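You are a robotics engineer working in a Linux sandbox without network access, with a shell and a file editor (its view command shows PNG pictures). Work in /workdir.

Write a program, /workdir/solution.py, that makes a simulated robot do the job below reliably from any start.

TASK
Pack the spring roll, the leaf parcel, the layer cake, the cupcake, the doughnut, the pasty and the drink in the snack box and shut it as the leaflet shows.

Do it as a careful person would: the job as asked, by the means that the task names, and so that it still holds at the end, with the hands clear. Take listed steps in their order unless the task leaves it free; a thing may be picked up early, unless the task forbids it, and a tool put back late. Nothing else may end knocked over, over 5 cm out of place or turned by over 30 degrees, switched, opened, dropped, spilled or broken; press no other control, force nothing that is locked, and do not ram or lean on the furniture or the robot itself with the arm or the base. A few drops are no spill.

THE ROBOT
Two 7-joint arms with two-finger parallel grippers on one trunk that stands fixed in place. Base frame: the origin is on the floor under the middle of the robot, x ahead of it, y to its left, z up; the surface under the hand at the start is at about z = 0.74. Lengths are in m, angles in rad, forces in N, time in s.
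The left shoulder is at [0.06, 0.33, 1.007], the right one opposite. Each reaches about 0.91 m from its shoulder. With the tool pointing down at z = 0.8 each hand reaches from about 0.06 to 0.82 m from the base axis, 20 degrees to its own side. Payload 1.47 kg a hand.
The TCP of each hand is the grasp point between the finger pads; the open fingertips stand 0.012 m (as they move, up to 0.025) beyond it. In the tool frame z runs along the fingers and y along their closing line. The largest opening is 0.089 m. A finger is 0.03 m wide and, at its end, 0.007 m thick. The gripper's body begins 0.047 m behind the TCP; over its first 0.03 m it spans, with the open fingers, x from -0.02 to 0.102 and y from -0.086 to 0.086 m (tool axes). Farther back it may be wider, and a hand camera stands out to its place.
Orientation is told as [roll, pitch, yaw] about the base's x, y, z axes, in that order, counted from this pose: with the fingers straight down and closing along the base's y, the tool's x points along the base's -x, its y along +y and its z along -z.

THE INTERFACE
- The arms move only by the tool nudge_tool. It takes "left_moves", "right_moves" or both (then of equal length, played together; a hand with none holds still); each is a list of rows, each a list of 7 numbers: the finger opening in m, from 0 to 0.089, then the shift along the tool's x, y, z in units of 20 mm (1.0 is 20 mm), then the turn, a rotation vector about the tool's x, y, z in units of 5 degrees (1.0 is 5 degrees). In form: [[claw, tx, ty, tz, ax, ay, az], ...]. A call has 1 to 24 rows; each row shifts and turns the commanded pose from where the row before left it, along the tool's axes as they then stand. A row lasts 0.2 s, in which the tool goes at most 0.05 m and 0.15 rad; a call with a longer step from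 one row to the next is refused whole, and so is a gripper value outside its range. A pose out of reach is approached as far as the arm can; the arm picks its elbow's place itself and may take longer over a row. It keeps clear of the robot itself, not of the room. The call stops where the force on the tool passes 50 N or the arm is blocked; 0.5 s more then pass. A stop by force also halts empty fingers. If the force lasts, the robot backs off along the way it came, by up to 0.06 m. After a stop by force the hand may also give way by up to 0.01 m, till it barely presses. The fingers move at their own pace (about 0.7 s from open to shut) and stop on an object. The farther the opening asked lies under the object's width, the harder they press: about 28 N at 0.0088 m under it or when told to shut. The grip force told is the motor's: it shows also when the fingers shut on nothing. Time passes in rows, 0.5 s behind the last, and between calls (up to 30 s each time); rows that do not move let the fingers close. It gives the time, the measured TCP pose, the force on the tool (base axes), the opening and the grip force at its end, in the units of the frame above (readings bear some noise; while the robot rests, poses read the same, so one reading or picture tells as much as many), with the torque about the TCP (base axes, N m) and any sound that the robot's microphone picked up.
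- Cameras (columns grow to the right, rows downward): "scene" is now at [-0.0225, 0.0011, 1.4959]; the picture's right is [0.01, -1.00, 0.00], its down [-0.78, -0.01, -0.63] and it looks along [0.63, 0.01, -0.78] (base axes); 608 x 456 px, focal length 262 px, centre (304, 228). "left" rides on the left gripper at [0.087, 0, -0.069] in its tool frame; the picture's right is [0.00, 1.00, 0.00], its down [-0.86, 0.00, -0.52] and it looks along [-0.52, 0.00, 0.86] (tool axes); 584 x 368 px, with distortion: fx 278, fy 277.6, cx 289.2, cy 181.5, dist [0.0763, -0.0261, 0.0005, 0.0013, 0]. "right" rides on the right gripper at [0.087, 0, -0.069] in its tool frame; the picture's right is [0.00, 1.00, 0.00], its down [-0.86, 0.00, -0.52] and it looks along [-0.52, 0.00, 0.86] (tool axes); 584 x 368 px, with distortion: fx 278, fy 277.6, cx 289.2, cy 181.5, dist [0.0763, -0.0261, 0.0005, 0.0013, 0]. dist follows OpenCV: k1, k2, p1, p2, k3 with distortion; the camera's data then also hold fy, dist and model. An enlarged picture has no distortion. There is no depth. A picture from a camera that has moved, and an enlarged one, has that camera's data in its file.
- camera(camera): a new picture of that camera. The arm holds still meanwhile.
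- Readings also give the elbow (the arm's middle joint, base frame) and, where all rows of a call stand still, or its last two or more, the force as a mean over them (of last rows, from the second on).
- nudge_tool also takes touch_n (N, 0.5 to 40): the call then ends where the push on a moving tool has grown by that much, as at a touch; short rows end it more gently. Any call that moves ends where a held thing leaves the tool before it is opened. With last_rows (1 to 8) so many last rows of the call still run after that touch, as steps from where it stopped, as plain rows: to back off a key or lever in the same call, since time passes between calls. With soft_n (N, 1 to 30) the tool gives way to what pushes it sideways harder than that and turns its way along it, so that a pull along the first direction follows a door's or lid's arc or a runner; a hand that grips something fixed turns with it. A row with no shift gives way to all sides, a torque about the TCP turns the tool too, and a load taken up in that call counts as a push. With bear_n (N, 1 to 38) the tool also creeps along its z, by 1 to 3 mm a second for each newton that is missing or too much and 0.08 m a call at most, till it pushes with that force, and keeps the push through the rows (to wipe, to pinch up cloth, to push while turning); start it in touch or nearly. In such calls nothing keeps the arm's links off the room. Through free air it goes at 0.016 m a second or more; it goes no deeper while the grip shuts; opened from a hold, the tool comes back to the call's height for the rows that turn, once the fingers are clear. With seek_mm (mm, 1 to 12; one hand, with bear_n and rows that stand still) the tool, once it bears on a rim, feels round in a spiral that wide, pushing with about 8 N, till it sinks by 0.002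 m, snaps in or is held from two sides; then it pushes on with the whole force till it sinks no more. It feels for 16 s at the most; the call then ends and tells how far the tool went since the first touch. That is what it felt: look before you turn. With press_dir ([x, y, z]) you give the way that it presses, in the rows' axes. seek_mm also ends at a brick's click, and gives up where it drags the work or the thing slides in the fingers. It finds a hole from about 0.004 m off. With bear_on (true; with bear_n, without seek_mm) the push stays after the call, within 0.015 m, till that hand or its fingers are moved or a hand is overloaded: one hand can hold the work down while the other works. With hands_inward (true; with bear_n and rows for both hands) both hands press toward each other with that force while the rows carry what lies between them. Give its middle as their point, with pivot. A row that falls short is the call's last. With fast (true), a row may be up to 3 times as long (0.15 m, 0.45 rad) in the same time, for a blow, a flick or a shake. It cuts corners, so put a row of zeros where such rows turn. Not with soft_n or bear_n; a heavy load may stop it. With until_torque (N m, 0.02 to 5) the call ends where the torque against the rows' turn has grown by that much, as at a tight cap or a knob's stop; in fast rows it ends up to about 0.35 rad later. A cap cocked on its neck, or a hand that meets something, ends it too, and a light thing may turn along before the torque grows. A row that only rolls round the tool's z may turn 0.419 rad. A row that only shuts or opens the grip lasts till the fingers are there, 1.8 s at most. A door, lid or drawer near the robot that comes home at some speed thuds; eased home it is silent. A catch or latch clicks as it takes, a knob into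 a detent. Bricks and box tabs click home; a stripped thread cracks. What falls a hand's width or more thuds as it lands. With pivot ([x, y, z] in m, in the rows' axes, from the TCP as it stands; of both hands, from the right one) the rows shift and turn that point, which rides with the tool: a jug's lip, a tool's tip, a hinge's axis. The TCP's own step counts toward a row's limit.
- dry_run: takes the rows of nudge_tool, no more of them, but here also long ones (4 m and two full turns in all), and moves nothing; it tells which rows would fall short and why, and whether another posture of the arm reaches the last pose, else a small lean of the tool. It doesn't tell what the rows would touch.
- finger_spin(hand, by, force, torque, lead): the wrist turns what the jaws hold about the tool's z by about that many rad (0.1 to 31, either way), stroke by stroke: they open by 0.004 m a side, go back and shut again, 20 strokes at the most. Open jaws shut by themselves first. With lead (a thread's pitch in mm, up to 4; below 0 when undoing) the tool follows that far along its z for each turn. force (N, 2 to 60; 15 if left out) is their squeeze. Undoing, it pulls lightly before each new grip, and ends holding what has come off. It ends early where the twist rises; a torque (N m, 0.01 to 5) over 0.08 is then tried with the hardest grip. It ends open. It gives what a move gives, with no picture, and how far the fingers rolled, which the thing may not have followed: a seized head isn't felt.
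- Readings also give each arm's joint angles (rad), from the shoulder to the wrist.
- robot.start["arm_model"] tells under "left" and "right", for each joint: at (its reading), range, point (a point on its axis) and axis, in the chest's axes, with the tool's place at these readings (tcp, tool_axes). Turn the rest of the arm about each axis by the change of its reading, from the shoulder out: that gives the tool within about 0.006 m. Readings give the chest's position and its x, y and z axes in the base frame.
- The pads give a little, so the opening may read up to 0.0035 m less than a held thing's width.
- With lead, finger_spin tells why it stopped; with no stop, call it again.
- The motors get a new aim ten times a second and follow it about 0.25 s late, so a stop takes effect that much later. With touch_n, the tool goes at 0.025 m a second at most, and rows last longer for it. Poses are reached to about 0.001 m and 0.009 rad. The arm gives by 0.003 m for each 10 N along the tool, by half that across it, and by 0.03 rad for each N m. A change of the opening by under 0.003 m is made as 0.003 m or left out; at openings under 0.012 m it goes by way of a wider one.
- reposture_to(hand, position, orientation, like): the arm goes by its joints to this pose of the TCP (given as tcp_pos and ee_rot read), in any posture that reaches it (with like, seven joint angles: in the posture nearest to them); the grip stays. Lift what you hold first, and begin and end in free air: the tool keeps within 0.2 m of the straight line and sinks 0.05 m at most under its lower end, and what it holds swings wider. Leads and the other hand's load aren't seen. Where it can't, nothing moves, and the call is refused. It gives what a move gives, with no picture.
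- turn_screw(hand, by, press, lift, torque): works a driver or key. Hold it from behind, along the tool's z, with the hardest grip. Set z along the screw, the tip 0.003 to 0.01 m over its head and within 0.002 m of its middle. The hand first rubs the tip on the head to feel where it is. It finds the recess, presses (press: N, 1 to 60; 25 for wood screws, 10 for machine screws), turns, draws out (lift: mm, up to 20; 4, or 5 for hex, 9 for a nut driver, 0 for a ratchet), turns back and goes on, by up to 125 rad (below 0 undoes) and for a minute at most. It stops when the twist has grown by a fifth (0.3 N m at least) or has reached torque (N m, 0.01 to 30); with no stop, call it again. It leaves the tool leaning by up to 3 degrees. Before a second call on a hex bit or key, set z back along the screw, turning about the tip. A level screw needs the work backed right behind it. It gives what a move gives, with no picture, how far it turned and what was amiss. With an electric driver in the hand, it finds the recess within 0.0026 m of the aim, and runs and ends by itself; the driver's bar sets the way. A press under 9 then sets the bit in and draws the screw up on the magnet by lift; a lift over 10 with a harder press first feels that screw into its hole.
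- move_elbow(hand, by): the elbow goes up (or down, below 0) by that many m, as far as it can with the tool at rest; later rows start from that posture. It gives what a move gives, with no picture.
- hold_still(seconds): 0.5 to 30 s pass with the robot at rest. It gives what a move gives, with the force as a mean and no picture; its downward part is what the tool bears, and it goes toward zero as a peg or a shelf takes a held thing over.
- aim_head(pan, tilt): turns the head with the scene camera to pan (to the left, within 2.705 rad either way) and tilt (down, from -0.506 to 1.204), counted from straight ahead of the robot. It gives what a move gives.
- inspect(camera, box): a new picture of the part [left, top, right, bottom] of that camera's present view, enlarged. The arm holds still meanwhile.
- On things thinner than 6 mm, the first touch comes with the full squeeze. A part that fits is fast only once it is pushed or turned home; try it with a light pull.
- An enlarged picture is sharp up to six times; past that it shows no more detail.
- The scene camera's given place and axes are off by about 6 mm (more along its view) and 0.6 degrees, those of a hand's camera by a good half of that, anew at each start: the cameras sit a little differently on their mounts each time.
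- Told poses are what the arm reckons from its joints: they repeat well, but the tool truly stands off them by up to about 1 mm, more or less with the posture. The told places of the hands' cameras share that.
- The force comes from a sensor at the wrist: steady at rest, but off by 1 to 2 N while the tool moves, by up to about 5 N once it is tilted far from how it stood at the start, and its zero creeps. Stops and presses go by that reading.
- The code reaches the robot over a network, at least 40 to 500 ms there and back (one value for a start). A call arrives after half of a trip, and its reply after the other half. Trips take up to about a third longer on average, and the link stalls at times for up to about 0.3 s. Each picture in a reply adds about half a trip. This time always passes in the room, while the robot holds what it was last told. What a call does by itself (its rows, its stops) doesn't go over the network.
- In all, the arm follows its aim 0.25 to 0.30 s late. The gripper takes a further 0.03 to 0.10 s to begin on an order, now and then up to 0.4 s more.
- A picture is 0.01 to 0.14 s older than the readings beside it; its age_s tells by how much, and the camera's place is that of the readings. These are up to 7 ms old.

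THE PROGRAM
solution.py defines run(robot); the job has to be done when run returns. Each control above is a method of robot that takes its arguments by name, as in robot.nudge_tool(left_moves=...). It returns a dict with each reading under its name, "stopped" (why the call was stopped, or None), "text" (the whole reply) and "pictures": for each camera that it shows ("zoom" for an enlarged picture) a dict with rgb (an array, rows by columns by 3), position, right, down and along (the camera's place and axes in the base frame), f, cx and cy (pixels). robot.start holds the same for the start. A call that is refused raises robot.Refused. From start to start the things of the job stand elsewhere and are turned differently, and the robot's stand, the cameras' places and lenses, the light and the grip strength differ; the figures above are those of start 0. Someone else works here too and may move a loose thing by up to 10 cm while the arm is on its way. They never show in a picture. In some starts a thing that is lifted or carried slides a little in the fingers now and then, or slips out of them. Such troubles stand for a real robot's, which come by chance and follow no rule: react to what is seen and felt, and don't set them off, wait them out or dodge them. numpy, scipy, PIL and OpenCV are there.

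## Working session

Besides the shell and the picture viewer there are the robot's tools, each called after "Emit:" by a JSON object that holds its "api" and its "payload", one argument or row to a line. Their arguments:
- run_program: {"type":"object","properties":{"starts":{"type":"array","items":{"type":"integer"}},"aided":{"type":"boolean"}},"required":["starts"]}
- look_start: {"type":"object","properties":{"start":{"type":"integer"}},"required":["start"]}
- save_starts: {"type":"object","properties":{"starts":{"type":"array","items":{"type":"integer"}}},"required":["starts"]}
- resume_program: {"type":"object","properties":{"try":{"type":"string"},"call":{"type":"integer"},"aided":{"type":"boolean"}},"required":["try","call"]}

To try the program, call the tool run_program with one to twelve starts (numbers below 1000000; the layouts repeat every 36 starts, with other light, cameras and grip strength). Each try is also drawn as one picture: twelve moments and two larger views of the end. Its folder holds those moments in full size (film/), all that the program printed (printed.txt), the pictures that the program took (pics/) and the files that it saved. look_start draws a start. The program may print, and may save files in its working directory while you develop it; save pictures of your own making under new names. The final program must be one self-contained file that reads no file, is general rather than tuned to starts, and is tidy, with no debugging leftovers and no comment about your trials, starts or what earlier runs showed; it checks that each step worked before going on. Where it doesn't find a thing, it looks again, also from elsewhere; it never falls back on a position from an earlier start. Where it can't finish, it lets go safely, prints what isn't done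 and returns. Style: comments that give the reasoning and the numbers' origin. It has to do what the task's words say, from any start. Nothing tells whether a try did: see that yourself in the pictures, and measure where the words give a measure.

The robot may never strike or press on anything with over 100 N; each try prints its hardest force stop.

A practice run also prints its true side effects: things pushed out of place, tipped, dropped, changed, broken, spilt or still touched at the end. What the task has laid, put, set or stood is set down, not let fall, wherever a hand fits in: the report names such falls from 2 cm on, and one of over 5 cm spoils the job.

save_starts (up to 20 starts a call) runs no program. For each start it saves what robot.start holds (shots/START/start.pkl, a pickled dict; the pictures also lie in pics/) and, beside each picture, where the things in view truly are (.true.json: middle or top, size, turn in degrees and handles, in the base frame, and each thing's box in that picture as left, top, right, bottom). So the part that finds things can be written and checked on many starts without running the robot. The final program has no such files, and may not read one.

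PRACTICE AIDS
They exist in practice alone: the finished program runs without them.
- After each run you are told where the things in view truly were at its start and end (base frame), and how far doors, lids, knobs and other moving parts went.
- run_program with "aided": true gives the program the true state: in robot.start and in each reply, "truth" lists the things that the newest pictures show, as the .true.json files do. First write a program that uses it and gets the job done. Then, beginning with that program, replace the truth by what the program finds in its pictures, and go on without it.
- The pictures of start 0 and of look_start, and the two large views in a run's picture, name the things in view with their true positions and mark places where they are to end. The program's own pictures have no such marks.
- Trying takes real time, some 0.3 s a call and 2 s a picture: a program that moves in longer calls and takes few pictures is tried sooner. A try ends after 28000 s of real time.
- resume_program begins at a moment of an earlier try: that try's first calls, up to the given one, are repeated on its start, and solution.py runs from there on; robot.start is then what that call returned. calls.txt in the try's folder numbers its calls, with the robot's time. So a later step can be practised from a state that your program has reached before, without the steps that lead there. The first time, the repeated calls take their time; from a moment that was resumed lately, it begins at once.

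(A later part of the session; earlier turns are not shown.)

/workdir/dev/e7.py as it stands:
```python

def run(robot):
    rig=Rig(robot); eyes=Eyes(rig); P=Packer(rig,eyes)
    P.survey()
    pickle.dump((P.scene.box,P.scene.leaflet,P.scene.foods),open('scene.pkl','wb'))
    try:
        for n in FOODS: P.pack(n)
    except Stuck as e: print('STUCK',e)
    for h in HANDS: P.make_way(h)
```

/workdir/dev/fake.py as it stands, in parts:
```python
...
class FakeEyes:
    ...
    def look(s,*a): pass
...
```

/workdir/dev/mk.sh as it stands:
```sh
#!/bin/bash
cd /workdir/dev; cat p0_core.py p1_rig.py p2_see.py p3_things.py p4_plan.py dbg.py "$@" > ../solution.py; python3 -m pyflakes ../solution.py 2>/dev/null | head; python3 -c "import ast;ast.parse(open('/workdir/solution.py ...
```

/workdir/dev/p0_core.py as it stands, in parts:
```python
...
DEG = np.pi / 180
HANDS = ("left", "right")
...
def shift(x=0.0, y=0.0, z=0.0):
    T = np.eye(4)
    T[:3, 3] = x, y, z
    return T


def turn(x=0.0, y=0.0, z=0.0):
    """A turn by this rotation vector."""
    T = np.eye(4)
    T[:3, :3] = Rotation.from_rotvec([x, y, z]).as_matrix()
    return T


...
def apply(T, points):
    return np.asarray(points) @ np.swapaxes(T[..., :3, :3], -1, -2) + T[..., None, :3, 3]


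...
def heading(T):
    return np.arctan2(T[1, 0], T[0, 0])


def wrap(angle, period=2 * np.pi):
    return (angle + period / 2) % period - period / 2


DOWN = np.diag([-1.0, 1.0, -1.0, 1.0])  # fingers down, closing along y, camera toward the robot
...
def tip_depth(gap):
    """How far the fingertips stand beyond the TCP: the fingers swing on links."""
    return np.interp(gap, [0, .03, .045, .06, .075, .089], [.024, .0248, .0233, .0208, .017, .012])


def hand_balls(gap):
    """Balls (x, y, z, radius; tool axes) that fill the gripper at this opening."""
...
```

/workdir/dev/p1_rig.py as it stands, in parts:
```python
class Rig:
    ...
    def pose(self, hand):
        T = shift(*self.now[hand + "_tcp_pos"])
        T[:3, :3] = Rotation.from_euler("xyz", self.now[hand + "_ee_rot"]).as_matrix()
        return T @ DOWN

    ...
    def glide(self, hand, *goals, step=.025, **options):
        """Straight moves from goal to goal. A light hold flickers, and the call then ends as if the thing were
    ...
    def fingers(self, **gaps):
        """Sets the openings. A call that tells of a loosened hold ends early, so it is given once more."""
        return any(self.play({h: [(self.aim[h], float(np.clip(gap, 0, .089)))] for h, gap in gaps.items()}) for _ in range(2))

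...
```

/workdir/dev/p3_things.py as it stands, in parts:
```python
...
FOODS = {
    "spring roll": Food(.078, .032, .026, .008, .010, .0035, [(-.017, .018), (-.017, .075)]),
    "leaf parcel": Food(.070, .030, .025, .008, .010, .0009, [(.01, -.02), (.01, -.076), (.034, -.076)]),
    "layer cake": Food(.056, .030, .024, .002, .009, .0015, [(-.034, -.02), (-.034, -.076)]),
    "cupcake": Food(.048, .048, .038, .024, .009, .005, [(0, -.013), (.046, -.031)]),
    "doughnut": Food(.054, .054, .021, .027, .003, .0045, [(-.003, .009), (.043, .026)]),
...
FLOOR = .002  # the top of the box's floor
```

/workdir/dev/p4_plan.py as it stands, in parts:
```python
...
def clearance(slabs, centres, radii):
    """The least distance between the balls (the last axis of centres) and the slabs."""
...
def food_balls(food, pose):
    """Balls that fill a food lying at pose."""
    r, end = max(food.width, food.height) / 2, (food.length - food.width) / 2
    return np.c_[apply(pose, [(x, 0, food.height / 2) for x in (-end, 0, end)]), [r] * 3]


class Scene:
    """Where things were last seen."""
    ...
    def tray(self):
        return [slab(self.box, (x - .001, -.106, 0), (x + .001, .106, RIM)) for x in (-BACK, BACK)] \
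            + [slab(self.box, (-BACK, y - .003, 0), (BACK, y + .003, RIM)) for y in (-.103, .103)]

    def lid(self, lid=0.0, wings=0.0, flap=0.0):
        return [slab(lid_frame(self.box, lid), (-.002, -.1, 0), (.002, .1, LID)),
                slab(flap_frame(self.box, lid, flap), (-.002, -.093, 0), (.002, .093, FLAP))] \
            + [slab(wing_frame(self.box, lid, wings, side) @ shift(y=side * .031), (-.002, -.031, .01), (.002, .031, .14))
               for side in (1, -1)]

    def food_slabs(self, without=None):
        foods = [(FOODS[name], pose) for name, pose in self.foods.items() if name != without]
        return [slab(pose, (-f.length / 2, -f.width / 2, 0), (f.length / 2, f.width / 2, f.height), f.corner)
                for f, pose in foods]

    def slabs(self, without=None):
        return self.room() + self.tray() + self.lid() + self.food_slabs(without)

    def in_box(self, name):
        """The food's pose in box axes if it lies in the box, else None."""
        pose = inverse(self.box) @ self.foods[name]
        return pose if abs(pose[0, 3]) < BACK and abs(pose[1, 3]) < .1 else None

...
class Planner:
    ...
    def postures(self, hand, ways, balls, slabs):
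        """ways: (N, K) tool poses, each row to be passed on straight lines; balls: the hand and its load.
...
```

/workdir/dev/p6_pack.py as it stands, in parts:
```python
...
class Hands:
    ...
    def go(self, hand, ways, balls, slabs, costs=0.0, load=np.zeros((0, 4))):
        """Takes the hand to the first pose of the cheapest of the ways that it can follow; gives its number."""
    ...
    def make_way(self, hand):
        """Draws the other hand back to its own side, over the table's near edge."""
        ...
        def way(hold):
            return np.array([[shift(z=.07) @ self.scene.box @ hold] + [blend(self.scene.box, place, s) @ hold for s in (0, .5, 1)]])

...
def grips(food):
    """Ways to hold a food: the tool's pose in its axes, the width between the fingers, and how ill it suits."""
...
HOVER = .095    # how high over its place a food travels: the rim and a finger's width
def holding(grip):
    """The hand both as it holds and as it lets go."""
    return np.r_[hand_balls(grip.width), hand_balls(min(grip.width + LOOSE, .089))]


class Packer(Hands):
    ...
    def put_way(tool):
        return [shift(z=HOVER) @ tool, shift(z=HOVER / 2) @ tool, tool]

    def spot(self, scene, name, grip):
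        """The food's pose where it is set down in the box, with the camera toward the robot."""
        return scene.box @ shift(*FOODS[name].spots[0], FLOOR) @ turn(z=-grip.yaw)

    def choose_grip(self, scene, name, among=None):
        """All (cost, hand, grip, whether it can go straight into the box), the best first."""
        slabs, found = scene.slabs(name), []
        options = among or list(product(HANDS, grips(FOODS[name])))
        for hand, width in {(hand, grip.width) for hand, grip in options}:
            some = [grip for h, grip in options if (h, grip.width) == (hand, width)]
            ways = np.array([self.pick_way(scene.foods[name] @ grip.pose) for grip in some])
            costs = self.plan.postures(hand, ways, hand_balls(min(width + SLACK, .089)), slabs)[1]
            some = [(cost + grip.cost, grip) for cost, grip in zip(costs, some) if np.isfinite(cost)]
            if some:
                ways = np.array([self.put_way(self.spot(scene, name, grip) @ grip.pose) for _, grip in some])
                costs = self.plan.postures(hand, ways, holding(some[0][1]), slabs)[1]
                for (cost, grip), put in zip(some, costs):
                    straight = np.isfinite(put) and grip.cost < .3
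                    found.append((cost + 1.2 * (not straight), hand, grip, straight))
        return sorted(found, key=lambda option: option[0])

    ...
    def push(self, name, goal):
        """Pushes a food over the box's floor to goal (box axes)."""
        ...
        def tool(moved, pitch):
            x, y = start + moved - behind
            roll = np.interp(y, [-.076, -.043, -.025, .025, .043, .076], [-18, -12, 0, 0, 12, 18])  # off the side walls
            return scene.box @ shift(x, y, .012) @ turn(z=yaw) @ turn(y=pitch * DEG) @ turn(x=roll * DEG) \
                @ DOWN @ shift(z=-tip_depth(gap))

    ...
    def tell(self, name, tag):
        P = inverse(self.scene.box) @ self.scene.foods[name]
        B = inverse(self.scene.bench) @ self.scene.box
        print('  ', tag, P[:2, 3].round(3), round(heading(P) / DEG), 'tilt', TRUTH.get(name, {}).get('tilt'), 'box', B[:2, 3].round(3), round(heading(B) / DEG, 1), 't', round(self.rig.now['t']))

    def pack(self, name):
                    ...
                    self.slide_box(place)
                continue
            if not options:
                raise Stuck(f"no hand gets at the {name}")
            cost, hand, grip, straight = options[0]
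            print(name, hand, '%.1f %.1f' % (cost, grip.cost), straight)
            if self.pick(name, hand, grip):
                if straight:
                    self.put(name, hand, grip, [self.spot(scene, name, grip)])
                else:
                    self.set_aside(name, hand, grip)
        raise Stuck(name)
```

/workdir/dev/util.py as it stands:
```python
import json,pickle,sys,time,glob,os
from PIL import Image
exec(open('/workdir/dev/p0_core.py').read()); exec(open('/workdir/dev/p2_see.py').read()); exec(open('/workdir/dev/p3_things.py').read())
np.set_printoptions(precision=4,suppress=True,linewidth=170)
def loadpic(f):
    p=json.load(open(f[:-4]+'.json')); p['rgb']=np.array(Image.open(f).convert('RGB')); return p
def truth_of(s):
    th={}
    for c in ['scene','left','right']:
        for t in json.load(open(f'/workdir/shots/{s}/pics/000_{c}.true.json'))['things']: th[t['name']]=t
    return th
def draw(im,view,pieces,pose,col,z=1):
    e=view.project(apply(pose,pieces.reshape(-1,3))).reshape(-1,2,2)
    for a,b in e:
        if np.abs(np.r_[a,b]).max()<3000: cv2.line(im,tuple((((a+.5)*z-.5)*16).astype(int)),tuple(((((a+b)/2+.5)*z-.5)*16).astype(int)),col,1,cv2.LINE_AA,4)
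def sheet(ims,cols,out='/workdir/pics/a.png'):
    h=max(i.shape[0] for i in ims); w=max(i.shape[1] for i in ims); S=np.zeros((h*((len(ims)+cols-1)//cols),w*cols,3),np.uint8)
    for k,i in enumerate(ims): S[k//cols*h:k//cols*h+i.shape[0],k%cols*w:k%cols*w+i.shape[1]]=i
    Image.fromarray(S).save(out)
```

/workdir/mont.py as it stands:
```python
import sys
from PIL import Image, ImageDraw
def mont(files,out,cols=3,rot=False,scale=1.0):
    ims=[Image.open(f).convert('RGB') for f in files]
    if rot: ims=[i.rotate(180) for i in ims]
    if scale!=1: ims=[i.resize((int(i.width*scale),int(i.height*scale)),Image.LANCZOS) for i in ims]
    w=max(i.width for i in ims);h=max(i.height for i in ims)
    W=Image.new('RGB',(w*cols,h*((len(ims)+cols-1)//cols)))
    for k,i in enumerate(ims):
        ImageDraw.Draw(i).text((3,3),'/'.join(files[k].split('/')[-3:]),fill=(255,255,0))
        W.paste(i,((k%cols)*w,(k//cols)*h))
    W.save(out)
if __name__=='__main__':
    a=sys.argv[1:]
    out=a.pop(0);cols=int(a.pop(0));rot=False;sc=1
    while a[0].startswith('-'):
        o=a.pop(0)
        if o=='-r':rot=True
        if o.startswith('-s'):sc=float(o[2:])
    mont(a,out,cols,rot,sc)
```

Emit:
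{"api": "run_program", "payload": {
  "starts": [13],
  "aided": true
}}

```text
start 13: the program ran to its end; ended at 283 s after 225 calls; force stops 0; side effects: none; picture: runs/024_start13/film.png
truly, at the start (base frame, m): spring roll middle [0.371, -0.185, 0.753], turned 52.0 degrees; snack box inside top [0.559, -0.04, 0.742], turned -90.0 degrees; leaf parcel middle [0.332, -0.297, 0.752], turned -12.0 degrees; layer cake middle [0.569, -0.237, 0.752], turned -27.0 degrees; cupcake middle [0.602, 0.13, 0.759], turned -55.0 degrees; doughnut middle [0.708, 0.122, 0.751], turned -118.0 degrees; pasty middle [0.51, 0.17, 0.75], turned -20.0 degrees; drink middle [0.748, 0.289, 0.76], turned 67.0 degrees; snack box middle [0.555, -0.04, 0.741], turned -90.0 degrees; snack box tuck flap middle [0.629, -0.04, 0.988], turned to 0.0 degrees (shut 90.0, open 0.0); snack box right lid wing middle [0.629, -0.164, 0.886], turned to 0.0 degrees (shut 90.0, open 0.0); snack box right wall top middle [0.555, -0.144, 0.811], turned to 90.0 degrees (shut 90.0, open 0.0); snack box left lid wing middle [0.628, 0.085, 0.886], turned to 0.0 degrees (shut 90.0, open 0.0); snack box lid middle [0.629, -0.04, 0.883], turned to 0.0 degrees (shut 90.0, open 0.0); snack box right front ear middle [0.515, -0.143, 0.774], turned to 89.6 degrees (shut 90.0, open 0.0); snack box left wall top middle [0.555, 0.064, 0.811], turned to 90.0 degrees (shut 90.0, open 0.0)
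truly, at the end (base frame, m): spring roll middle [0.558, 0.017, 0.755], turned 4.0 degrees; snack box inside top [0.584, -0.058, 0.742], turned -87.0 degrees; leaf parcel middle [0.594, -0.14, 0.754], turned -172.0 degrees; layer cake middle [0.549, -0.117, 0.754], turned 15.0 degrees; cupcake middle [0.37, 0.1, 0.759], turned -89.0 degrees; doughnut middle [0.708, 0.122, 0.751], turned -118.0 degrees; pasty middle [0.51, 0.17, 0.75], turned -20.0 degrees; drink middle [0.748, 0.289, 0.76], turned 67.0 degrees; snack box middle [0.58, -0.058, 0.741], turned -87.0 degrees; short teal divider middle [0.485, 0.455, 0.768], turned -90.0 degrees; long white divider middle [0.525, 0.455, 0.768], turned -90.0 degrees; snack box right front ear middle [0.546, -0.164, 0.774], turned to 89.6 degrees (shut 90.0, open 0.0); divider rack middle [0.525, 0.455, 0.75], turned -90.0 degrees; snack box right wall top middle [0.586, -0.162, 0.811], turned to 90.1 degrees (shut 90.0, open 0.0); long white divider middle [0.565, 0.455, 0.768], turned -90.0 degrees; snack box right lid wing middle [0.66, -0.179, 0.886], turned to 0.0 degrees (shut 90.0, open 0.0)
truly, parts that move: snack box tuck flap turns from 90 (shut) to 0 (open) degrees: 0 at the start, 0 to 0 on the way, 0 at the end; snack box right lid wing turns from 90 (shut) to 0 (open) degrees: 0 at the start, 0 to 0 on the way, 0 at the end; snack box right wall top turns from 90 (shut) to 0 (open) degrees: 90 at the start, 89.9 to 90.1 on the way, 90.1 at the end; snack box left lid wing turns from 90 (shut) to 0 (open) degrees: 0 at the start, 0 to 0 on the way, -0 at the end; snack box lid turns from 90 (shut) to 0 (open) degrees: 0 at the start, 0 to 0 on the way, -0 at the end; snack box right front ear turns from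 90 (shut) to 0 (open) degrees: 89.6 at the start, 89.6 to 89.6 on the way, 89.6 at the end; snack box left wall top turns from 90 (shut) to 0 (open) degrees: 90 at the start, 89.9 to 90 on the way, 89.9 at the end; snack box right outer wall turns from 90 (shut) to 0 (open) degrees: 89.6 at the start, 89.6 to 89.7 on the way, 89.7 at the end
leaflet [ 0.152 -0.35 ] 9.7 0.31
spring roll right 0.7 0.0 True
   gap 28.5 w 28.0 [2.6];   set [-0.016  0.018] 0 tilt 0 box [0. 0.] 0.0 t 39
   pushed(0) to [-0.016  0.075] [-0.017  0.075] 1 tilt 0 box [0. 0.] 0.0 t 48
leaf parcel right 0.9 0.1 True
   gap 29.1 w 29.6 [1.2];   set [ 0.01 -0.02] -180 tilt 0 box [0. 0.] 0.0 t 71
   pushed(2) to [ 0.01  -0.076] [ 0.01  -0.078] -179 tilt 0 box [0. 0.] 0.0 t 80
   pushed(0) to [ 0.034 -0.078] [ 0.01  -0.078] -179 tilt 0 box [0.024 0.   ] 0.0 t 88
layer cake right 0.7 0.0 True
   gap 28.5 w 28.8 [1.3];   set [-0.033 -0.02 ] 0 tilt 0 box [0.024 0.   ] 0.0 t 108
   pushed(1) to [-0.033 -0.076] [-0.034 -0.057] 12 tilt 0 box [ 0.025 -0.018] 3.0 t 116
cupcake left 2.2 0.4 False
   !! t=132 stopped in row 1 (left hand): the held thing left the tool
   gap 43.0 w 42.9 [2.0];cupcake left 1.9 0.0 False
   !! t=155 stopped in row 1 (left hand): the held thing left the tool
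   gap 43.0 w 42.9 [2.1];cupcake left 1.9 0.0 False
   gap 43.0 w 43.2 [2.4];cupcake left 1.9 0.0 False
   !! t=194 stopped in row 1 (left hand): the held thing left the tool
   gap 43.0 w 42.9 [2.0];cupcake left 1.9 0.0 False
   gap 43.0 w 42.9 [2.6];cupcake left 1.9 0.0 False
   !! t=231 stopped in row 1 (left hand): the held thing left the tool
   gap 43.0 w 43.5 [1.4];cupcake left 1.9 0.0 False
   gap 43.0 w 42.9 [2.3];cupcake left 1.9 0.0 False
   !! t=270 stopped in row 1 (left hand): the held thing left the tool
   gap 43.0 w 43.5 [1.0];STUCK cupcake
```

```bash
cd /workdir; cat > tags.py <<'E'
import pickle,sys,glob
d=sys.argv[1]; L=pickle.load(open(d+'/log.pkl','rb')); F=[f for f in sorted(glob.glob(d+'/pics/*.png')) if '/000_' not in f]
for l,f in zip(L,F): print(f.split('/')[-1],l['tag'],end='; ')
E
python3 tags.py runs/024_start13; grep -n "" runs/024_start13/calls.txt | sed -n 50,72p | cut -c1-220
```

```text
002_right.png survey; 005_left.png survey; 006_scene.png survey; 011_right.png pre spring roll; 013_right.png at spring roll; 019_right.png held spring roll; 023_right.png over spring roll; 029_right.png put spring roll; 036_right.png pushed spring roll; 040_right.png pre leaf parcel; 043_right.png at leaf parcel; 047_right.png held leaf parcel; 050_right.png over leaf parcel; 056_right.png put leaf parcel; 063_right.png pushed leaf parcel; 071_right.png pushed leaf parcel; 075_right.png pre layer cake; 078_right.png at layer cake; 082_right.png held layer cake; 086_right.png over layer cake; 092_right.png put layer cake; 100_right.png pushed layer cake; 105_left.png pre cupcake; 107_left.png at cupcake; 114_left.png held cupcake; 116_left.png over cupcake; 122_left.png put cupcake; 126_left.png pre cupcake; 128_left.png at cupcake; 135_left.png held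 cupcake; 137_left.png over cupcake; 142_left.png put cupcake; 146_left.png pre cupcake; 148_left.png at cupcake; 154_left.png held cupcake; 156_left.png over cupcake; 161_left.png put cupcake; 165_left.png pre cupcake; 167_left.png at cupcake; 174_left.png held cupcake; 176_left.png over cupcake; 181_left.png put cupcake; 185_left.png pre cupcake; 187_left.png at cupcake; 192_left.png held cupcake; 194_left.png over cupcake; 200_left.png put cupcake; 203_left.png pre cupcake; 205_left.png at cupcake; 212_left.png held cupcake; 214_left.png over cupcake; 219_left.png put cupcake; 223_left.png pre cupcake; 225_left.png at cupcake; 230_left.png held cupcake; 232_left.png over cupcake; 238_left.png put cupcake; 241_left.png pre cupcake; 243_left.png at cupcake; 250_left.png held cupcake; 252_left.png over cupcake; 257_left.png put cupcake; 50:50 78.3 s nudge_tool
51:51 80.1 s nudge_tool
52:52 80.3 s camera
53:53 81.7 s reposture_to
54:54 82.6 s nudge_tool
55:55 84.3 s nudge_tool
56:56 86.1 s nudge_tool
57:57 87.8 s nudge_tool
58:58 88.0 s camera
59:59 89.6 s nudge_tool
60:60 90.7 s reposture_to
61:61 92.1 s reposture_to
62:62 92.3 s camera
63:63 94.3 s nudge_tool
64:64 94.5 s camera
65:65 95.7 s nudge_tool
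66:66 96.7 s nudge_tool
67:67 98.0 s nudge_tool
68:68 98.2 s camera
69:69 99.5 s reposture_to
70:70 100.7 s reposture_to
71:71 100.9 s camera
72:72 102.7 s nudge_tool
```

```bash
cd /workdir/runs/024_start13/pics; python3 /workdir/mont.py /workdir/pics/a.png 3 -s1 036_right.png 056_right.png 063_right.png 071_right.png 092_right.png 100_right.png
```

```text
(no output)
```

View /workdir/pics/a.png

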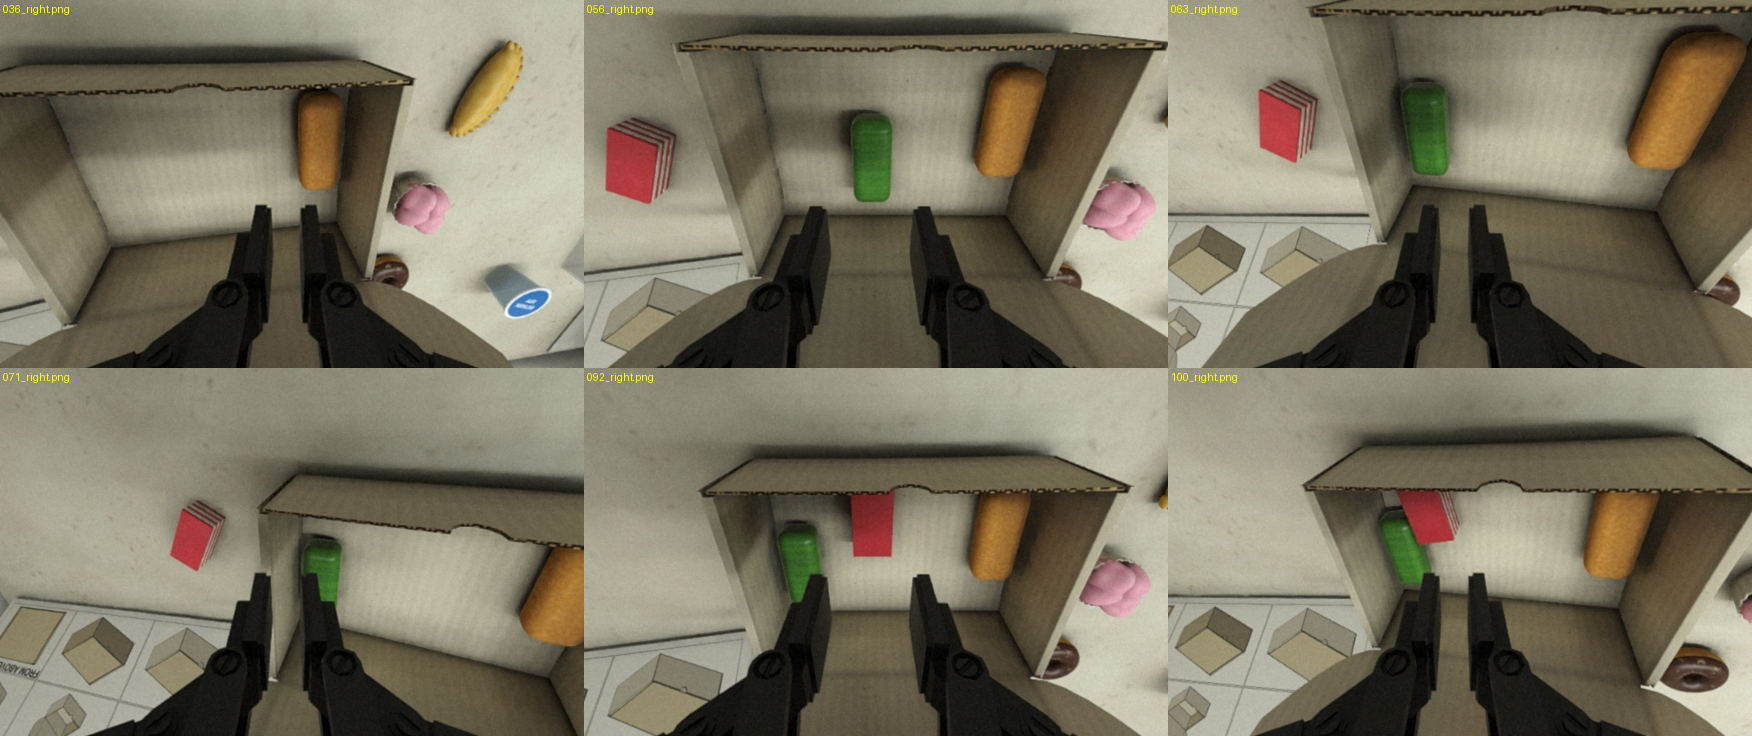

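```bash
cd /workdir; cat runs/021_start13/printed.txt runs/021_start1/printed.txt | cut -c1-200; grep -n "Food(" runs/021_start13/solution.py; sed -n '/def push/,/def tell/p' runs/021_start13/solution.py
```

```text
leaflet [ 0.152 -0.35 ] 9.8 0.32
spring roll right 0.7 0.0 True
   gap 30.2 w 30.4 [1.0];   set [-0.016  0.017] 0 tilt 0 box [0. 0.] 0.0 t 39
   pushed(0) to [-0.016  0.075] [-0.018  0.075] 0 tilt 0 box [0. 0.] 0.0 t 48
leaf parcel right 0.8 0.0 True
   gap 29.1 w 29.6 [0.4, 0.4, 1.2, 0.7];   set [ 0.003 -0.021] 0 tilt 0 box [0. 0.] 0.0 t 71
   pushed(0) to [ 0.034 -0.021] [ 0.033 -0.021] 0 tilt 0 box [0. 0.] 0.0 t 79
   pushed(11) to [ 0.033 -0.076] [ 0.035 -0.072] 24 tilt 0 box [ 0.001 -0.002] 0.0 t 88
layer cake right 1.0 0.0 True
   gap 28.5 w 27.2 [2.3];   set [-0.034 -0.02 ] 0 tilt 0 box [ 0.001 -0.002] 0.0 t 110
   pushed(0) to [-0.034 -0.076] [-0.034 -0.077] 1 tilt 0 box [ 0.001 -0.002] 0.0 t 118
cupcake left 2.5 0.6 False
   gap 45.5 w 45.6 [1.7];   !! t=140 stopped in row 5 (left hand): the held thing left the tool
cupcake left 0.7 0.0 True
   gap 45.5 w 45.6 [0.4, 0.5, 0.3, 0.3];   gap 44.6 w 45.1 [0.8, 0.8, 0.7, 0.7];   !! t=172 stopped in row 5 (left hand): the held thing left the tool
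   set [ 0.    -0.013] 121 tilt 0 box [ 0.001 -0.002] 0.0 t 175
   pushed(1) to [ 0.046 -0.031] [ 0.043 -0.03 ] 124 tilt 0 box [ 0.001 -0.002] 0.0 t 184
doughnut left 0.9 0.0 True
   gap 52.0 w 52.5 [0.4, 0.8, 0.9, 0.1];   !! t=208 stopped in row 1 (left hand): the held thing left the tool
   gap 51.1 w 52.5 [2.9];   set [-0.002  0.009] -1 tilt 0 box [ 0.001 -0.002] 0.0 t 226
   pushed(1) to [0.043 0.026] [0.042 0.026] 4 tilt 0 box [ 0.001 -0.002] 0.0 t 235
pasty left 0.9 0.0 True
   gap 30.6 w 31.2 [2.7];   set [-0.026  0.019] -180 tilt 0 box [ 0.001 -0.002] 0.0 t 259
drink left 0.4 0.0 True
   gap 52.0 w 54.4 [17.2];   set [-0.027 -0.029] -15 tilt 0 box [ 0.001 -0.002] 0.0 t 286
leaflet [ 0.211 -0.378] -0.7 0.32
spring roll right 0.7 0.0 True
   gap 30.2 w 30.4 [0.6, 1.5, 0.8, 1.0];   set [-0.016  0.018] 0 tilt 0 box [0. 0.] 0.0 t 49
   pushed(0) to [-0.016  0.075] [-0.018  0.075] 2 tilt 0 box [0. 0.] 0.0 t 58
leaf parcel room [-0.08  0.08] ['pasty']
   gap 30.6 w 31.2 [0.0, 2.8, 2.9, 2.4];   !! t=78 stopped in row 1 (left hand): the held thing left the tool
leaf parcel room [-0.12  0.08] []
  wall 0.0068 22.5
  box off [-0.001 -0.001] 0.0
leaf parcel right 0.7 0.0 True
   gap 29.1 w 29.7 [1.7];   set [ 0.003 -0.02 ] 0 tilt 0 box [-0.121  0.079] 0.0 t 140
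   pushed(0) to [ 0.034 -0.02 ] [ 0.033 -0.02 ] 0 tilt 0 box [-0.121  0.079] 0.0 t 149
   pushed(11) to [ 0.033 -0.076] [ 0.034 -0.071] 28 tilt 0 box [-0.119  0.075] 0.0 t 159
layer cake right 0.7 0.0 True
   gap 28.5 w 28.8 [0.6, 1.5, 1.0, 1.0];  in hand [ 0.    -0.     0.005] 0 1.4
   set [-0.034 -0.02 ] 180 tilt 0 box [-0.119  0.075] 0.0 t 200
   pushed(0) to [-0.034 -0.076] [-0.034 -0.076] 180 tilt 0 box [-0.119  0.075] 0.0 t 209
cupcake left 0.8 0.2 True
   gap 45.5 w 45.5 [1.1];   !! t=232 stopped (left hand): the held thing left the tool
  in hand [ 0.0023 -0.      0.0016] 0 0.6
   set [-0.001 -0.014] -124 tilt 0 box [-0.119  0.075] 0.0 t 247
   pushed(1) to [ 0.046 -0.031] [ 0.043 -0.031] -129 tilt 0 box [-0.119  0.075] 0.0 t 256
doughnut left 1.2 0.2 True
   gap 52.0 w 52.4 [0.7, 1.3, 0.6, 0.7];   !! refused reposture_to it found no way there; nothing moved
   !! refused reposture_to it found no way there; nothing moved
   !! refused reposture_to it found no way there; nothing moved
   !! refused reposture_to it found no way there; nothing moved
   !! refused reposture_to it found no way there; nothing moved
   !! refused reposture_to it found no way there; nothing moved
   !! refused reposture_to it found no way there; nothing moved
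   !! refused reposture_to it found no way there; nothing moved
   !! refused reposture_to it found no way there; nothing moved
   !! refused reposture_to it found no way there; nothing moved
   !! refused reposture_to it found no way there; nothing moved
   !! refused reposture_to it found no way there; nothing moved
STUCK nowhere to put doughnut
387:    "spring roll": Food(.078, .032, .026, .008, .010, .0018, [(-.017, .018), (-.017, .075)]),
388:    "leaf parcel": Food(.070, .030, .025, .008, .010, .0009, [(.003, -.02), (.034, -.02), (.034, -.076)]),
389:    "layer cake": Food(.056, .030, .024, .002, .009, .0015, [(-.034, -.02), (-.034, -.076)]),
390:    "cupcake": Food(.048, .048, .038, .024, .010, .0025, [(0, -.013), (.046, -.031)]),
391:    "doughnut": Food(.054, .054, .021, .027, .004, .002, [(-.003, .009), (.043, .026)]),
392:    "pasty": Food(.072, .032, .021, .016, .006, .0014, [(-.026, .019)]),
393:    "drink": Food(.055, .055, .040, .0275, .027, .003, [(-.027, -.029)]),
    def push(self, name, goal):
        """Pushes a food over the box's floor to goal (box axes)."""
        rig, scene, food = self.rig, self.scene, FOODS[name]
        start = scene.in_box(name)[:2, 3]
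        way = np.subtract(goal, start)
        yaw, gap, roll = 0, .013, 0
        if food.length == food.width:  # between the edges of two fingers, which keep it on course
            yaw, gap = np.arctan2(way[1], way[0]) / 3, .028
            behind = (np.sqrt(food.width ** 2 - gap ** 2) / 2 + .016) * np.array([np.cos(yaw), np.sin(yaw)])
        elif way[0] > abs(way[1]):  # at its end, with the fingers' edges
            way[1], behind = 0, np.array([food.length / 2 + .016, 0])
        else:  # at its side, with a finger's back; the hand leans off the wall as it nears it
            way[0], roll = 0, np.sign(way[1]) * 12 * DEG
            behind = np.array([0, np.sign(way[1]) * (food.width / 2 + gap / 2 + .0115)])
        ahead = behind / np.linalg.norm(behind)
        ways, costs = [], []
        for pitch, short in product((0, -7, -11, -14), (0, .003, .006, .009) if roll else (0,)):
            def tool(moved, pitch, roll=0):
                x, y = start + moved - behind
                return scene.box @ shift(x - short, y, .012) @ turn(z=yaw) @ turn(y=pitch * DEG) @ turn(x=roll) \
                    @ DOWN @ shift(z=-tip_depth(gap))
            first = pitch if roll else 0
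            ways.append([shift(z=HOVER) @ tool(.004 * ahead, first), tool(-.005 * ahead, first), tool(way, pitch, roll)])
            costs.append(short * 100 - pitch / 100)
        goal = start + way
        ways, slabs = np.array(ways), scene.slabs(name)
        totals = {hand: self.plan.postures(hand, ways, hand_balls(gap), slabs)[1] + costs + .5 * (np.linalg.norm((rig.pose(hand) - ways[0, 0])[:3, 3]) > .15) for hand in HANDS}
        hand = min(totals, key=lambda h: totals[h].min())
        if not np.isfinite(totals[hand].min()):
            print('  no push', sorted(clearance(slabs, apply(ways, hand_balls(gap)[:, :3]), hand_balls(gap)[:, 3]).round(3).tolist(), key=min)[-1])
            return False
        self.make_way(hand)
        best = self.go(hand, ways, hand_balls(gap), slabs, np.array(costs))
        rig.fingers(**{hand: gap})
        rig.glide(hand, ways[best, 1], step=.02)
        rig.glide(hand, ways[best, 2], step=.007)
        back = blend(ways[best, 2], ways[best, 1], .005 / np.linalg.norm((ways[best, 2] - ways[best, 1])[:3, 3]))
        scene.foods[name] = scene.box @ shift(*goal - start) @ scene.in_box(name)
        rig.glide(hand, back, shift(z=HOVER) @ back)
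        self.eyes.look(hand, 'pushed ' + name)
        self.tell(name, 'pushed(%d) to %s' % (best, np.round(goal, 3)))
        return True

    def tell(self, name, tag):
```

```bash
cd /workdir/dev; python3 - <<'E'
import re
s=open('p3_things.py').read()
s=s.replace('[(-.017, .018), (-.017, .075)]','[(-.025, .02), (-.025, .074)]').replace('[(.01, -.02), (.01, -.076), (.034, -.076)]','[(-.027, -.02), (-.027, -.074)]')
s=s.replace('[(-.034, -.02), (-.034, -.076)]','[(.003, -.026), (.043, -.043)]').replace('[(0, -.013), (.046, -.031)]','[(0, .016), (.047, .048)]')
s=s.replace('[(-.003, .009), (.043, .026)]','[(-.018, .004), (.044, .001)]').replace('[(-.026, .019)]','[(-.026, .024)]').replace('[(-.027, -.029)]','[(-.025, -.024)]')
open('p3_things.py','w').write(s)
s=open('p6_pack.py').read()
s=s.replace("yaw, gap = np.arctan2(way[1], way[0]) / 3, .028","yaw, gap = np.arctan2(way[1], way[0]) / 2, .026")
s=s.replace("way[1], behind = 0, np.array([food.length / 2 + .016, 0])","gap, behind = .016, np.array([food.length / 2 + .016, 0])")
s=s.replace("[-.076, -.043, -.025, .025, .043, .076], [-18, -12, 0, 0, 12, 18]","[-.043, -.03, .03, .043], [-10, 0, 0, 10]")
open('p6_pack.py','w').write(s)
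E
python3 fake.py "[13]" 0 1
```

```text
{'spring roll': [-0.18, -0.14], 'leaf parcel': [-0.22, -0.26], 'layer cake': [0.01, -0.2], 'cupcake': [0.05, 0.17], 'doughnut': [0.15, 0.16], 'pasty': [-0.05, 0.21], 'drink': [0.19, 0.33]}
spring roll right 0.7 0.0 True
   gap 28.5 w 28.5 [2.0];   set [-0.025  0.02 ] 0 tilt None box [0. 0.] 0.0 t 27
   pushed(0) to [-0.025  0.074] [-0.025  0.074] 0 tilt None box [0. 0.] 0.0 t 38
leaf parcel right 0.8 0.0 True
   gap 29.1 w 29.1 [2.0];   set [-0.027 -0.02 ] 0 tilt None box [0. 0.] 0.0 t 61
   pushed(0) to [-0.027 -0.074] [-0.027 -0.074] 0 tilt None box [0. 0.] 0.0 t 72
layer cake right 2.1 0.1 False
   gap 28.5 w 28.5 [2.0];layer cake right 2.0 0.0 False
   gap 28.5 w 28.5 [2.0];layer cake right 2.0 0.0 False
   gap 28.5 w 28.5 [2.0];layer cake right 2.0 0.0 False
   gap 28.5 w 28.5 [2.0];layer cake right 2.0 0.0 False
   gap 28.5 w 28.5 [2.0];layer cake right 2.0 0.0 False
   gap 28.5 w 28.5 [2.0];layer cake right 2.0 0.0 False
   gap 28.5 w 28.5 [2.0];layer cake right 2.0 0.0 False
   gap 28.5 w 28.5 [2.0];
13 STUCK layer cake [0.01, -0.2] t 240 calls 127 cpu 7 room 0 staged 8 nopush 0 !! 0
```

```bash
cd /workdir/dev; python3 - <<'E'
s=open('p6_pack.py').read()
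a=s.index("    def spot(self, scene, name, grip):"); b=s.index("    def choose_grip")
s=s[:a]+'''    def spot(self, scene, name):
        """The free place nearest to the food's own where an upright hand can set it down in the box."""
        food = FOODS[name]
        grip = next(grips(food))
        offsets = sorted(product(np.arange(-12, 13) * .003, repeat=2), key=np.linalg.norm)
        places = np.array([scene.box @ shift(*np.add(food.spots[0], offset), FLOOR) for offset in offsets])
        hand, load = holding(grip), food_balls(food, np.eye(4))
        room = np.minimum(clearance(scene.slabs(name), apply(places @ grip.pose, hand[:, :3]), hand[:, 3]),
                          clearance(scene.tray() + scene.food_slabs(name), apply(places, load[:, :3]), load[:, 3]))
        return places[np.argmax(np.minimum(room, .003))]

'''+s[b:]
s=s.replace("slabs, found = scene.slabs(name), []","slabs, spot, found = scene.slabs(name), self.spot(scene, name), []")
s=s.replace("self.put_way(self.spot(scene, name, grip) @ grip.pose)","self.put_way(spot @ turn(z=-grip.yaw) @ grip.pose)")
s=s.replace("[self.spot(scene, name, grip)]","[self.spot(scene, name) @ turn(z=-grip.yaw)]")
open('p6_pack.py','w').write(s)
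E
python3 fake.py "[13]" 0 1
```

```text
{'spring roll': [-0.18, -0.14], 'leaf parcel': [-0.22, -0.26], 'layer cake': [0.01, -0.2], 'cupcake': [0.05, 0.17], 'doughnut': [0.15, 0.16], 'pasty': [-0.05, 0.21], 'drink': [0.19, 0.33]}
spring roll right 0.7 0.0 True
   gap 28.5 w 28.5 [2.0];   set [-0.025  0.02 ] 0 tilt None box [0. 0.] 0.0 t 27
   pushed(0) to [-0.025  0.074] [-0.025  0.074] 0 tilt None box [0. 0.] 0.0 t 38
leaf parcel right 0.8 0.0 True
   gap 29.1 w 29.1 [2.0];   set [-0.027 -0.02 ] 0 tilt None box [0. 0.] 0.0 t 61
   pushed(0) to [-0.027 -0.074] [-0.027 -0.074] 0 tilt None box [0. 0.] 0.0 t 72
layer cake right 0.9 0.1 True
   gap 28.5 w 28.5 [2.0];   set [ 0.003 -0.023] 0 tilt None box [0. 0.] 0.0 t 98
  no push [0.041, 0.005, -0.002]
cupcake left 2.5 0.6 False
   gap 43.0 w 43.0 [2.0];cupcake left 1.9 0.0 False
   gap 43.0 w 43.0 [2.0];cupcake left 1.9 0.0 False
   gap 43.0 w 43.0 [2.0];cupcake left 1.9 0.0 False
   gap 43.0 w 43.0 [2.0];cupcake left 1.9 0.0 False
   gap 43.0 w 43.0 [2.0];cupcake left 1.9 0.0 False
   gap 43.0 w 43.0 [2.0];cupcake left 1.9 0.0 False
   gap 43.0 w 43.0 [2.0];cupcake left 1.9 0.0 False
   gap 43.0 w 43.0 [2.0];
13 STUCK cupcake [0.05, 0.17] t 273 calls 147 cpu 10 room 0 staged 8 nopush 1 !! 0
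```

```bash
cd /workdir/dev; python3 - <<'E'
s=open('p3_things.py').read()
s=s.replace('[(-.025, .02), (-.025, .074)]','[(-.017, .018), (-.017, .074)]').replace('[(-.027, -.02), (-.027, -.074)]','[(.003, -.02), (.035, -.074)]')
s=s.replace('[(.003, -.026), (.043, -.043)]','[(-.035, -.02), (-.035, -.074)]').replace('[(0, .016), (.047, .048)]','[(0, -.013), (.046, -.03)]')
s=s.replace('[(-.018, .004), (.044, .001)]','[(-.003, .009), (.043, .027)]').replace('[(-.026, .024)]','[(-.026, .022)]').replace('[(-.025, -.024)]','[(-.027, -.026)]')
open('p3_things.py','w').write(s)
s=open('p6_pack.py').read()
a=s.index("    def push(self, name, goal):"); b=s.index("    def tell")
s=s[:a]+'''    def push(self, name, goal):
        """Pushes a food over the box's floor to goal (box axes), with the edges of both fingers: they keep
        a round one on course, and set a long one square to the walls."""
        rig, scene, food = self.rig, self.scene, FOODS[name]
        start = scene.in_box(name)
        way = np.subtract(goal, start[:2, 3])
        yaw, gap = np.arctan2(way[1], way[0]), .026
        first = last = np.sqrt(food.width ** 2 - gap ** 2) / 2  # from the food's middle back to the fingers
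        if food.length > food.width:
            yaw, gap = yaw - wrap(yaw, 90 * DEG), .016
            skew = heading(start) - yaw
            first = (food.length * abs(np.cos(skew)) + food.width * abs(np.sin(skew))) / 2
            last = (food.length if abs(np.cos(skew)) > .7 else food.width) / 2
        ahead, balls = np.array([np.cos(yaw), np.sin(yaw)]), hand_balls(gap)

        def tool(place, behind, flip, lean):
            T = shift(*place - (behind + .016) * ahead) @ turn(y=-lean * DEG) @ turn(z=yaw + flip * DEG) \\
                @ DOWN @ shift(z=-tip_depth(gap))
            return scene.box @ shift(z=FLOOR + .006 - (apply(T, balls[:, :3])[:, 2] - balls[:, 3]).min()) @ T

        # The hand leans toward the robot to stay off the lid, or the other way to stay off the front wall.
        choices = np.array(list(product((0, 180), (0, .5, 1), (0, -6, -12, 7, 12, 17, 22, 27))))
        ways = np.array([[shift(z=HOVER) @ tool(start[:2, 3], first, flip, share * lean),
                          tool(start[:2, 3], first + .006, flip, share * lean), tool(goal, last, flip, lean)]
                         for flip, share, lean in choices])
        slabs = scene.slabs(name)
        costs = np.abs(choices[:, 2]) * (2 - choices[:, 1]) / 100
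        totals = {hand: (self.plan.postures(hand, ways, balls, slabs)[1] + costs).min()
                  + .5 * (np.linalg.norm((rig.pose(hand) - ways[0, 0])[:3, 3]) > .15) for hand in HANDS}
        hand = min(totals, key=totals.get)
        if not np.isfinite(totals[hand]):
            print('  no push', sorted(clearance(slabs, apply(ways, balls[:, :3]), balls[:, 3]).round(3).tolist(), key=min)[-1])
            return False
        self.make_way(hand)
        best = self.go(hand, ways, balls, slabs, costs)
        rig.fingers(**{hand: gap})
        rig.glide(hand, ways[best, 1], step=.02)
        rig.glide(hand, ways[best, 2], step=.007)
        back = shift(*scene.box[:3, :2] @ (-.005 * ahead)) @ ways[best, 2]
        scene.foods[name] = scene.box @ shift(*way) @ start
        rig.glide(hand, back, shift(z=HOVER) @ back)
        self.eyes.look(hand, 'pushed ' + name)
        self.tell(name, 'pushed(%s) to %s' % (choices[best], np.round(goal, 3)))
        return True

'''+s[b:]
open('p6_pack.py','w').write(s)
E
python3 fake.py "[13]" 0 1;  ./mk.sh p5_eyes_aided.py p6_pack.py e7.py
```

```text
{'spring roll': [-0.18, -0.14], 'leaf parcel': [-0.22, -0.26], 'layer cake': [0.01, -0.2], 'cupcake': [0.05, 0.17], 'doughnut': [0.15, 0.16], 'pasty': [-0.05, 0.21], 'drink': [0.19, 0.33]}
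spring roll right 0.7 0.0 True
   gap 28.5 w 28.5 [2.0];   set [-0.017  0.018] 0 tilt None box [0. 0.] 0.0 t 27
  no push [0.013, 0.001, 0.001]
leaf parcel right 0.8 0.0 True
   gap 29.1 w 29.1 [2.0];   set [ 0.003 -0.035] 0 tilt None box [0. 0.] 0.0 t 48
  no push [0.028, -0.007, -0.004]
layer cake right 2.1 0.1 False
   gap 28.5 w 28.5 [2.0];layer cake right 2.0 0.0 False
   gap 28.5 w 28.5 [2.0];layer cake right 2.0 0.0 False
   gap 28.5 w 28.5 [2.0];layer cake right 2.0 0.0 False
   gap 28.5 w 28.5 [2.0];layer cake right 2.0 0.0 False
   gap 28.5 w 28.5 [2.0];layer cake right 2.0 0.0 False
   gap 28.5 w 28.5 [2.0];layer cake right 2.0 0.0 False
   gap 28.5 w 28.5 [2.0];layer cake right 2.0 0.0 False
   gap 28.5 w 28.5 [2.0];
13 STUCK layer cake [0.01, -0.2] t 215 calls 116 cpu 7 room 0 staged 8 nopush 2 !! 0
```

```bash
cd /workdir/dev; cat > t8.py <<'E'
from util import *
exec(open('/workdir/dev/p4_plan.py').read())
sc=Scene(np.eye(4))
names=['front','back','R','L','lid','flap']
gap=.016;B=hand_balls(gap)
for x in(-.035,-.017,0,.017,.034):
  for lean in (-12,-6,0,7,12,17,22,27):
        T=shift(x,0,0)@turn(y=-lean*DEG)@turn(z=90*DEG)@DOWN@shift(z=-tip_depth(gap)); T=shift(z=.008-(apply(T,B[:,:3])[:,2]-B[:,3]).min())@T; P=apply(T,B[:,:3])
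        out=[]; m=1
        for n,s in zip(names,sc.tray()+sc.lid()):
            c=[clearance([s],P[i:i+1],B[i:i+1,3]) for i in range(len(B))]; i=np.argmin(c); m=min(m,c[i]); out.append('%s %.4f %s'%(n,c[i],B[i].round(3)) if c[i]<.006 else '')
        if m>-.008: print(x,lean,*out)
E
python3 t8.py
```

```text
-0.035 -12 front 0.0049 [-0.006  0.048 -0.039  0.007]     
-0.035 -6 front -0.0011 [ 0.006  0.048 -0.039  0.007]     
-0.035 0 front -0.0030 [ 0.008  0.034 -0.037  0.007]     
-0.035 7 front -0.0058 [ 0.008  0.034 -0.037  0.007]     
-0.035 12 front -0.0011 [-0.008  0.034 -0.037  0.007]     
-0.035 17 front -0.0006 [ 0.009  0.019 -0.022  0.007]     
-0.035 22 front -0.0038 [ 0.009  0.019 -0.022  0.007]     
-0.035 27 front -0.0068 [ 0.009  0.019 -0.022  0.007]     
-0.017 -12     lid -0.0002 [ 0.     0.    -0.21   0.047] flap -0.0067 [ 0.     0.    -0.21   0.047]
-0.017 -6 front 0.0014 [ 0.006  0.062 -0.041  0.008]     
-0.017 0 front -0.0039 [ 0.006  0.062 -0.041  0.008]     
-0.017 7 front -0.0061 [ 0.006  0.048 -0.039  0.007]     
-0.017 12 front -0.0052 [ 0.006  0.048 -0.039  0.007]     
-0.017 17 front -0.0022 [ 0.009  0.031 -0.068  0.022]     
-0.017 22 front -0.0055 [-0.009  0.031 -0.068  0.022]     
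-0.017 27 front -0.0070 [ 0.008  0.034 -0.037  0.007]     
0 -6  back -0.0030 [-0.006 -0.062 -0.041  0.008]   lid -0.0027 [-0.006 -0.062 -0.041  0.008] flap 0.0005 [ 0.     0.    -0.21   0.047]
0 0 front 0.0036 [ 0.006  0.062 -0.041  0.008] back 0.0036 [ 0.006 -0.062 -0.041  0.008]   lid 0.0024 [ 0.006 -0.062 -0.041  0.008] 
0 7 front -0.0040 [ 0.006  0.062 -0.041  0.008]     
0 17 front -0.0051 [ 0.006  0.062 -0.041  0.008]     
0 22 front -0.0036 [ 0.009  0.031 -0.068  0.022]     
0.017 0  back -0.0039 [ 0.006 -0.062 -0.041  0.008]   lid -0.0054 [ 0.006 -0.062 -0.041  0.008] 
0.017 7  back 0.0028 [-0.006 -0.062 -0.041  0.008]   lid -0.0062 [-0.006 -0.062 -0.041  0.008] 
0.017 12     lid 0.0003 [-0.006 -0.062 -0.041  0.008] 
0.017 17 front 0.0041 [ 0.006  0.062 -0.041  0.008]     
0.017 22 front 0.0006 [ 0.006  0.062 -0.041  0.008]     
0.017 27 front -0.0024 [ 0.006  0.062 -0.041  0.008]     
0.034 7  back -0.0002 [ 0.006 -0.048 -0.039  0.007]   lid -0.0070 [ 0.006 -0.048 -0.039  0.007] 
0.034 12  back 0.0053 [ 0.006 -0.048 -0.039  0.007]   lid -0.0033 [ 0.006 -0.062 -0.041  0.008] 
0.034 22     lid -0.0027 [ 0.006 -0.062 -0.041  0.008] 
0.034 27     lid 0.0046 [ 0.006 -0.062 -0.041  0.008] 
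```

```bash
cd /workdir/dev; python3 - <<'E'
s=open('p3_things.py').read()
s=s.replace('[(.003, -.02), (.035, -.074)]','[(.003, -.02), (.035, -.02), (.035, -.074)]')
open('p3_things.py','w').write(s)
s=open('p6_pack.py').read()
a=s.index("        ahead, balls = np.array([np.cos(yaw)"); b=s.index("        totals = {hand:")
s=s[:a]+'''        ahead, balls = np.array([np.cos(yaw), np.sin(yaw)]), hand_balls(gap)

        def tool(place, behind, about, lean, roll=0):
            T = shift(*place - (behind + (gap / 2 + .0115 if about % 180 else .016)) * ahead) @ turn(y=-lean * DEG) \\
                @ turn(x=roll * DEG * ahead[1]) @ turn(z=yaw + about * DEG) @ DOWN @ shift(z=-tip_depth(gap))
            return scene.box @ shift(z=FLOOR + .006 - (apply(T, balls[:, :3])[:, 2] - balls[:, 3]).min()) @ T

        # The hand leans toward the robot to stay off the lid. Across the box's front there's no room for it to
        # stand that way round, so there it pushes with a finger's back, and rolls off the side wall at the end.
        choices = [(about, share * lean, lean, 0) for about, share, lean in product((0, 180), (0, 1), (0, 7, 12, 17, 28, 32))]
        if food.length > food.width and abs(ahead[1]) > .7:
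            choices += [(about, 0, 0, roll) for about in (90, 270) for roll in (6, 12)]
        ways = np.array([[shift(z=HOVER) @ tool(start[:2, 3], first, about, early), tool(start[:2, 3], first + .006, about, early),
                          tool(goal, last, about, lean, roll)] for about, early, lean, roll in choices])
        slabs, choices = scene.slabs(name), np.array(choices)
        costs = choices[:, 2] / 100
'''+s[b:]
open('p6_pack.py','w').write(s)
E
python3 fake.py "[13]" 0 1;  ./mk.sh p5_eyes_aided.py p6_pack.py e7.py; sed -i 's/for lean in (-12,-6,0,7,12,17,22,27)/for lean in (27,30,33,36)/; s/c\[i\]<.006/c[i]<.012/; s/for x in(-.035,-.017,0,.017,.034)/for x in (.035,)/' t8.py; python3 t8.py
```

```text
{'spring roll': [-0.18, -0.14], 'leaf parcel': [-0.22, -0.26], 'layer cake': [0.01, -0.2], 'cupcake': [0.05, 0.17], 'doughnut': [0.15, 0.16], 'pasty': [-0.05, 0.21], 'drink': [0.19, 0.33]}
spring roll right 0.7 0.0 True
   gap 28.5 w 28.5 [2.0];   set [-0.017  0.018] 0 tilt None box [0. 0.] 0.0 t 27
   pushed([270   0   0  12]) to [-0.017  0.074] [-0.017  0.074] 0 tilt None box [0. 0.] 0.0 t 38
leaf parcel right 0.8 0.0 True
   gap 29.1 w 29.1 [2.0];   set [ 0.003 -0.02 ] 0 tilt None box [0. 0.] 0.0 t 59
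   pushed([0 0 0 0]) to [ 0.035 -0.02 ] [ 0.035 -0.02 ] 0 tilt None box [0. 0.] 0.0 t 69
   pushed([ 0 32 32  0]) to [ 0.035 -0.074] [ 0.035 -0.074] 0 tilt None box [0. 0.] 0.0 t 83
layer cake right 0.9 0.1 True
   gap 28.5 w 28.5 [2.0];   set [-0.035 -0.02 ] 0 tilt None box [0. 0.] 0.0 t 112
   pushed([90  0  0 12]) to [-0.035 -0.074] [-0.035 -0.074] 0 tilt None box [0. 0.] 0.0 t 123
cupcake left 2.5 0.6 False
   gap 43.0 w 43.0 [2.0];cupcake left 0.7 0.0 True
   gap 43.0 w 43.0 [2.0];   set [ 0.    -0.013] 120 tilt None box [0. 0.] 0.0 t 172
  no push [0.038, -0.001, 0.003]
doughnut left 2.3 0.2 False
   gap 49.5 w 49.5 [2.0];doughnut left 2.2 0.0 False
   gap 49.5 w 49.5 [2.0];doughnut left 2.2 0.0 False
   gap 49.5 w 49.5 [2.0];doughnut left 2.2 0.0 False
   gap 49.5 w 49.5 [2.0];doughnut left 2.2 0.0 False
   gap 49.5 w 49.5 [2.0];doughnut left 2.2 0.0 False
   gap 49.5 w 49.5 [2.0];doughnut left 2.2 0.0 False
   gap 49.5 w 49.5 [2.0];doughnut left 2.2 0.0 False
   gap 49.5 w 49.5 [2.0];
13 STUCK doughnut [0.15, 0.16] t 355 calls 187 cpu 11 room 0 staged 9 nopush 1 !! 0
0.035 27     lid 0.0036 [ 0.006 -0.062 -0.041  0.008] 
0.035 30     lid 0.0082 [ 0.006 -0.062 -0.041  0.008] 
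0.035 33 front 0.0100 [ 0.009  0.031 -0.068  0.022]     
0.035 36 front 0.0066 [ 0.009  0.031 -0.068  0.022]     
```

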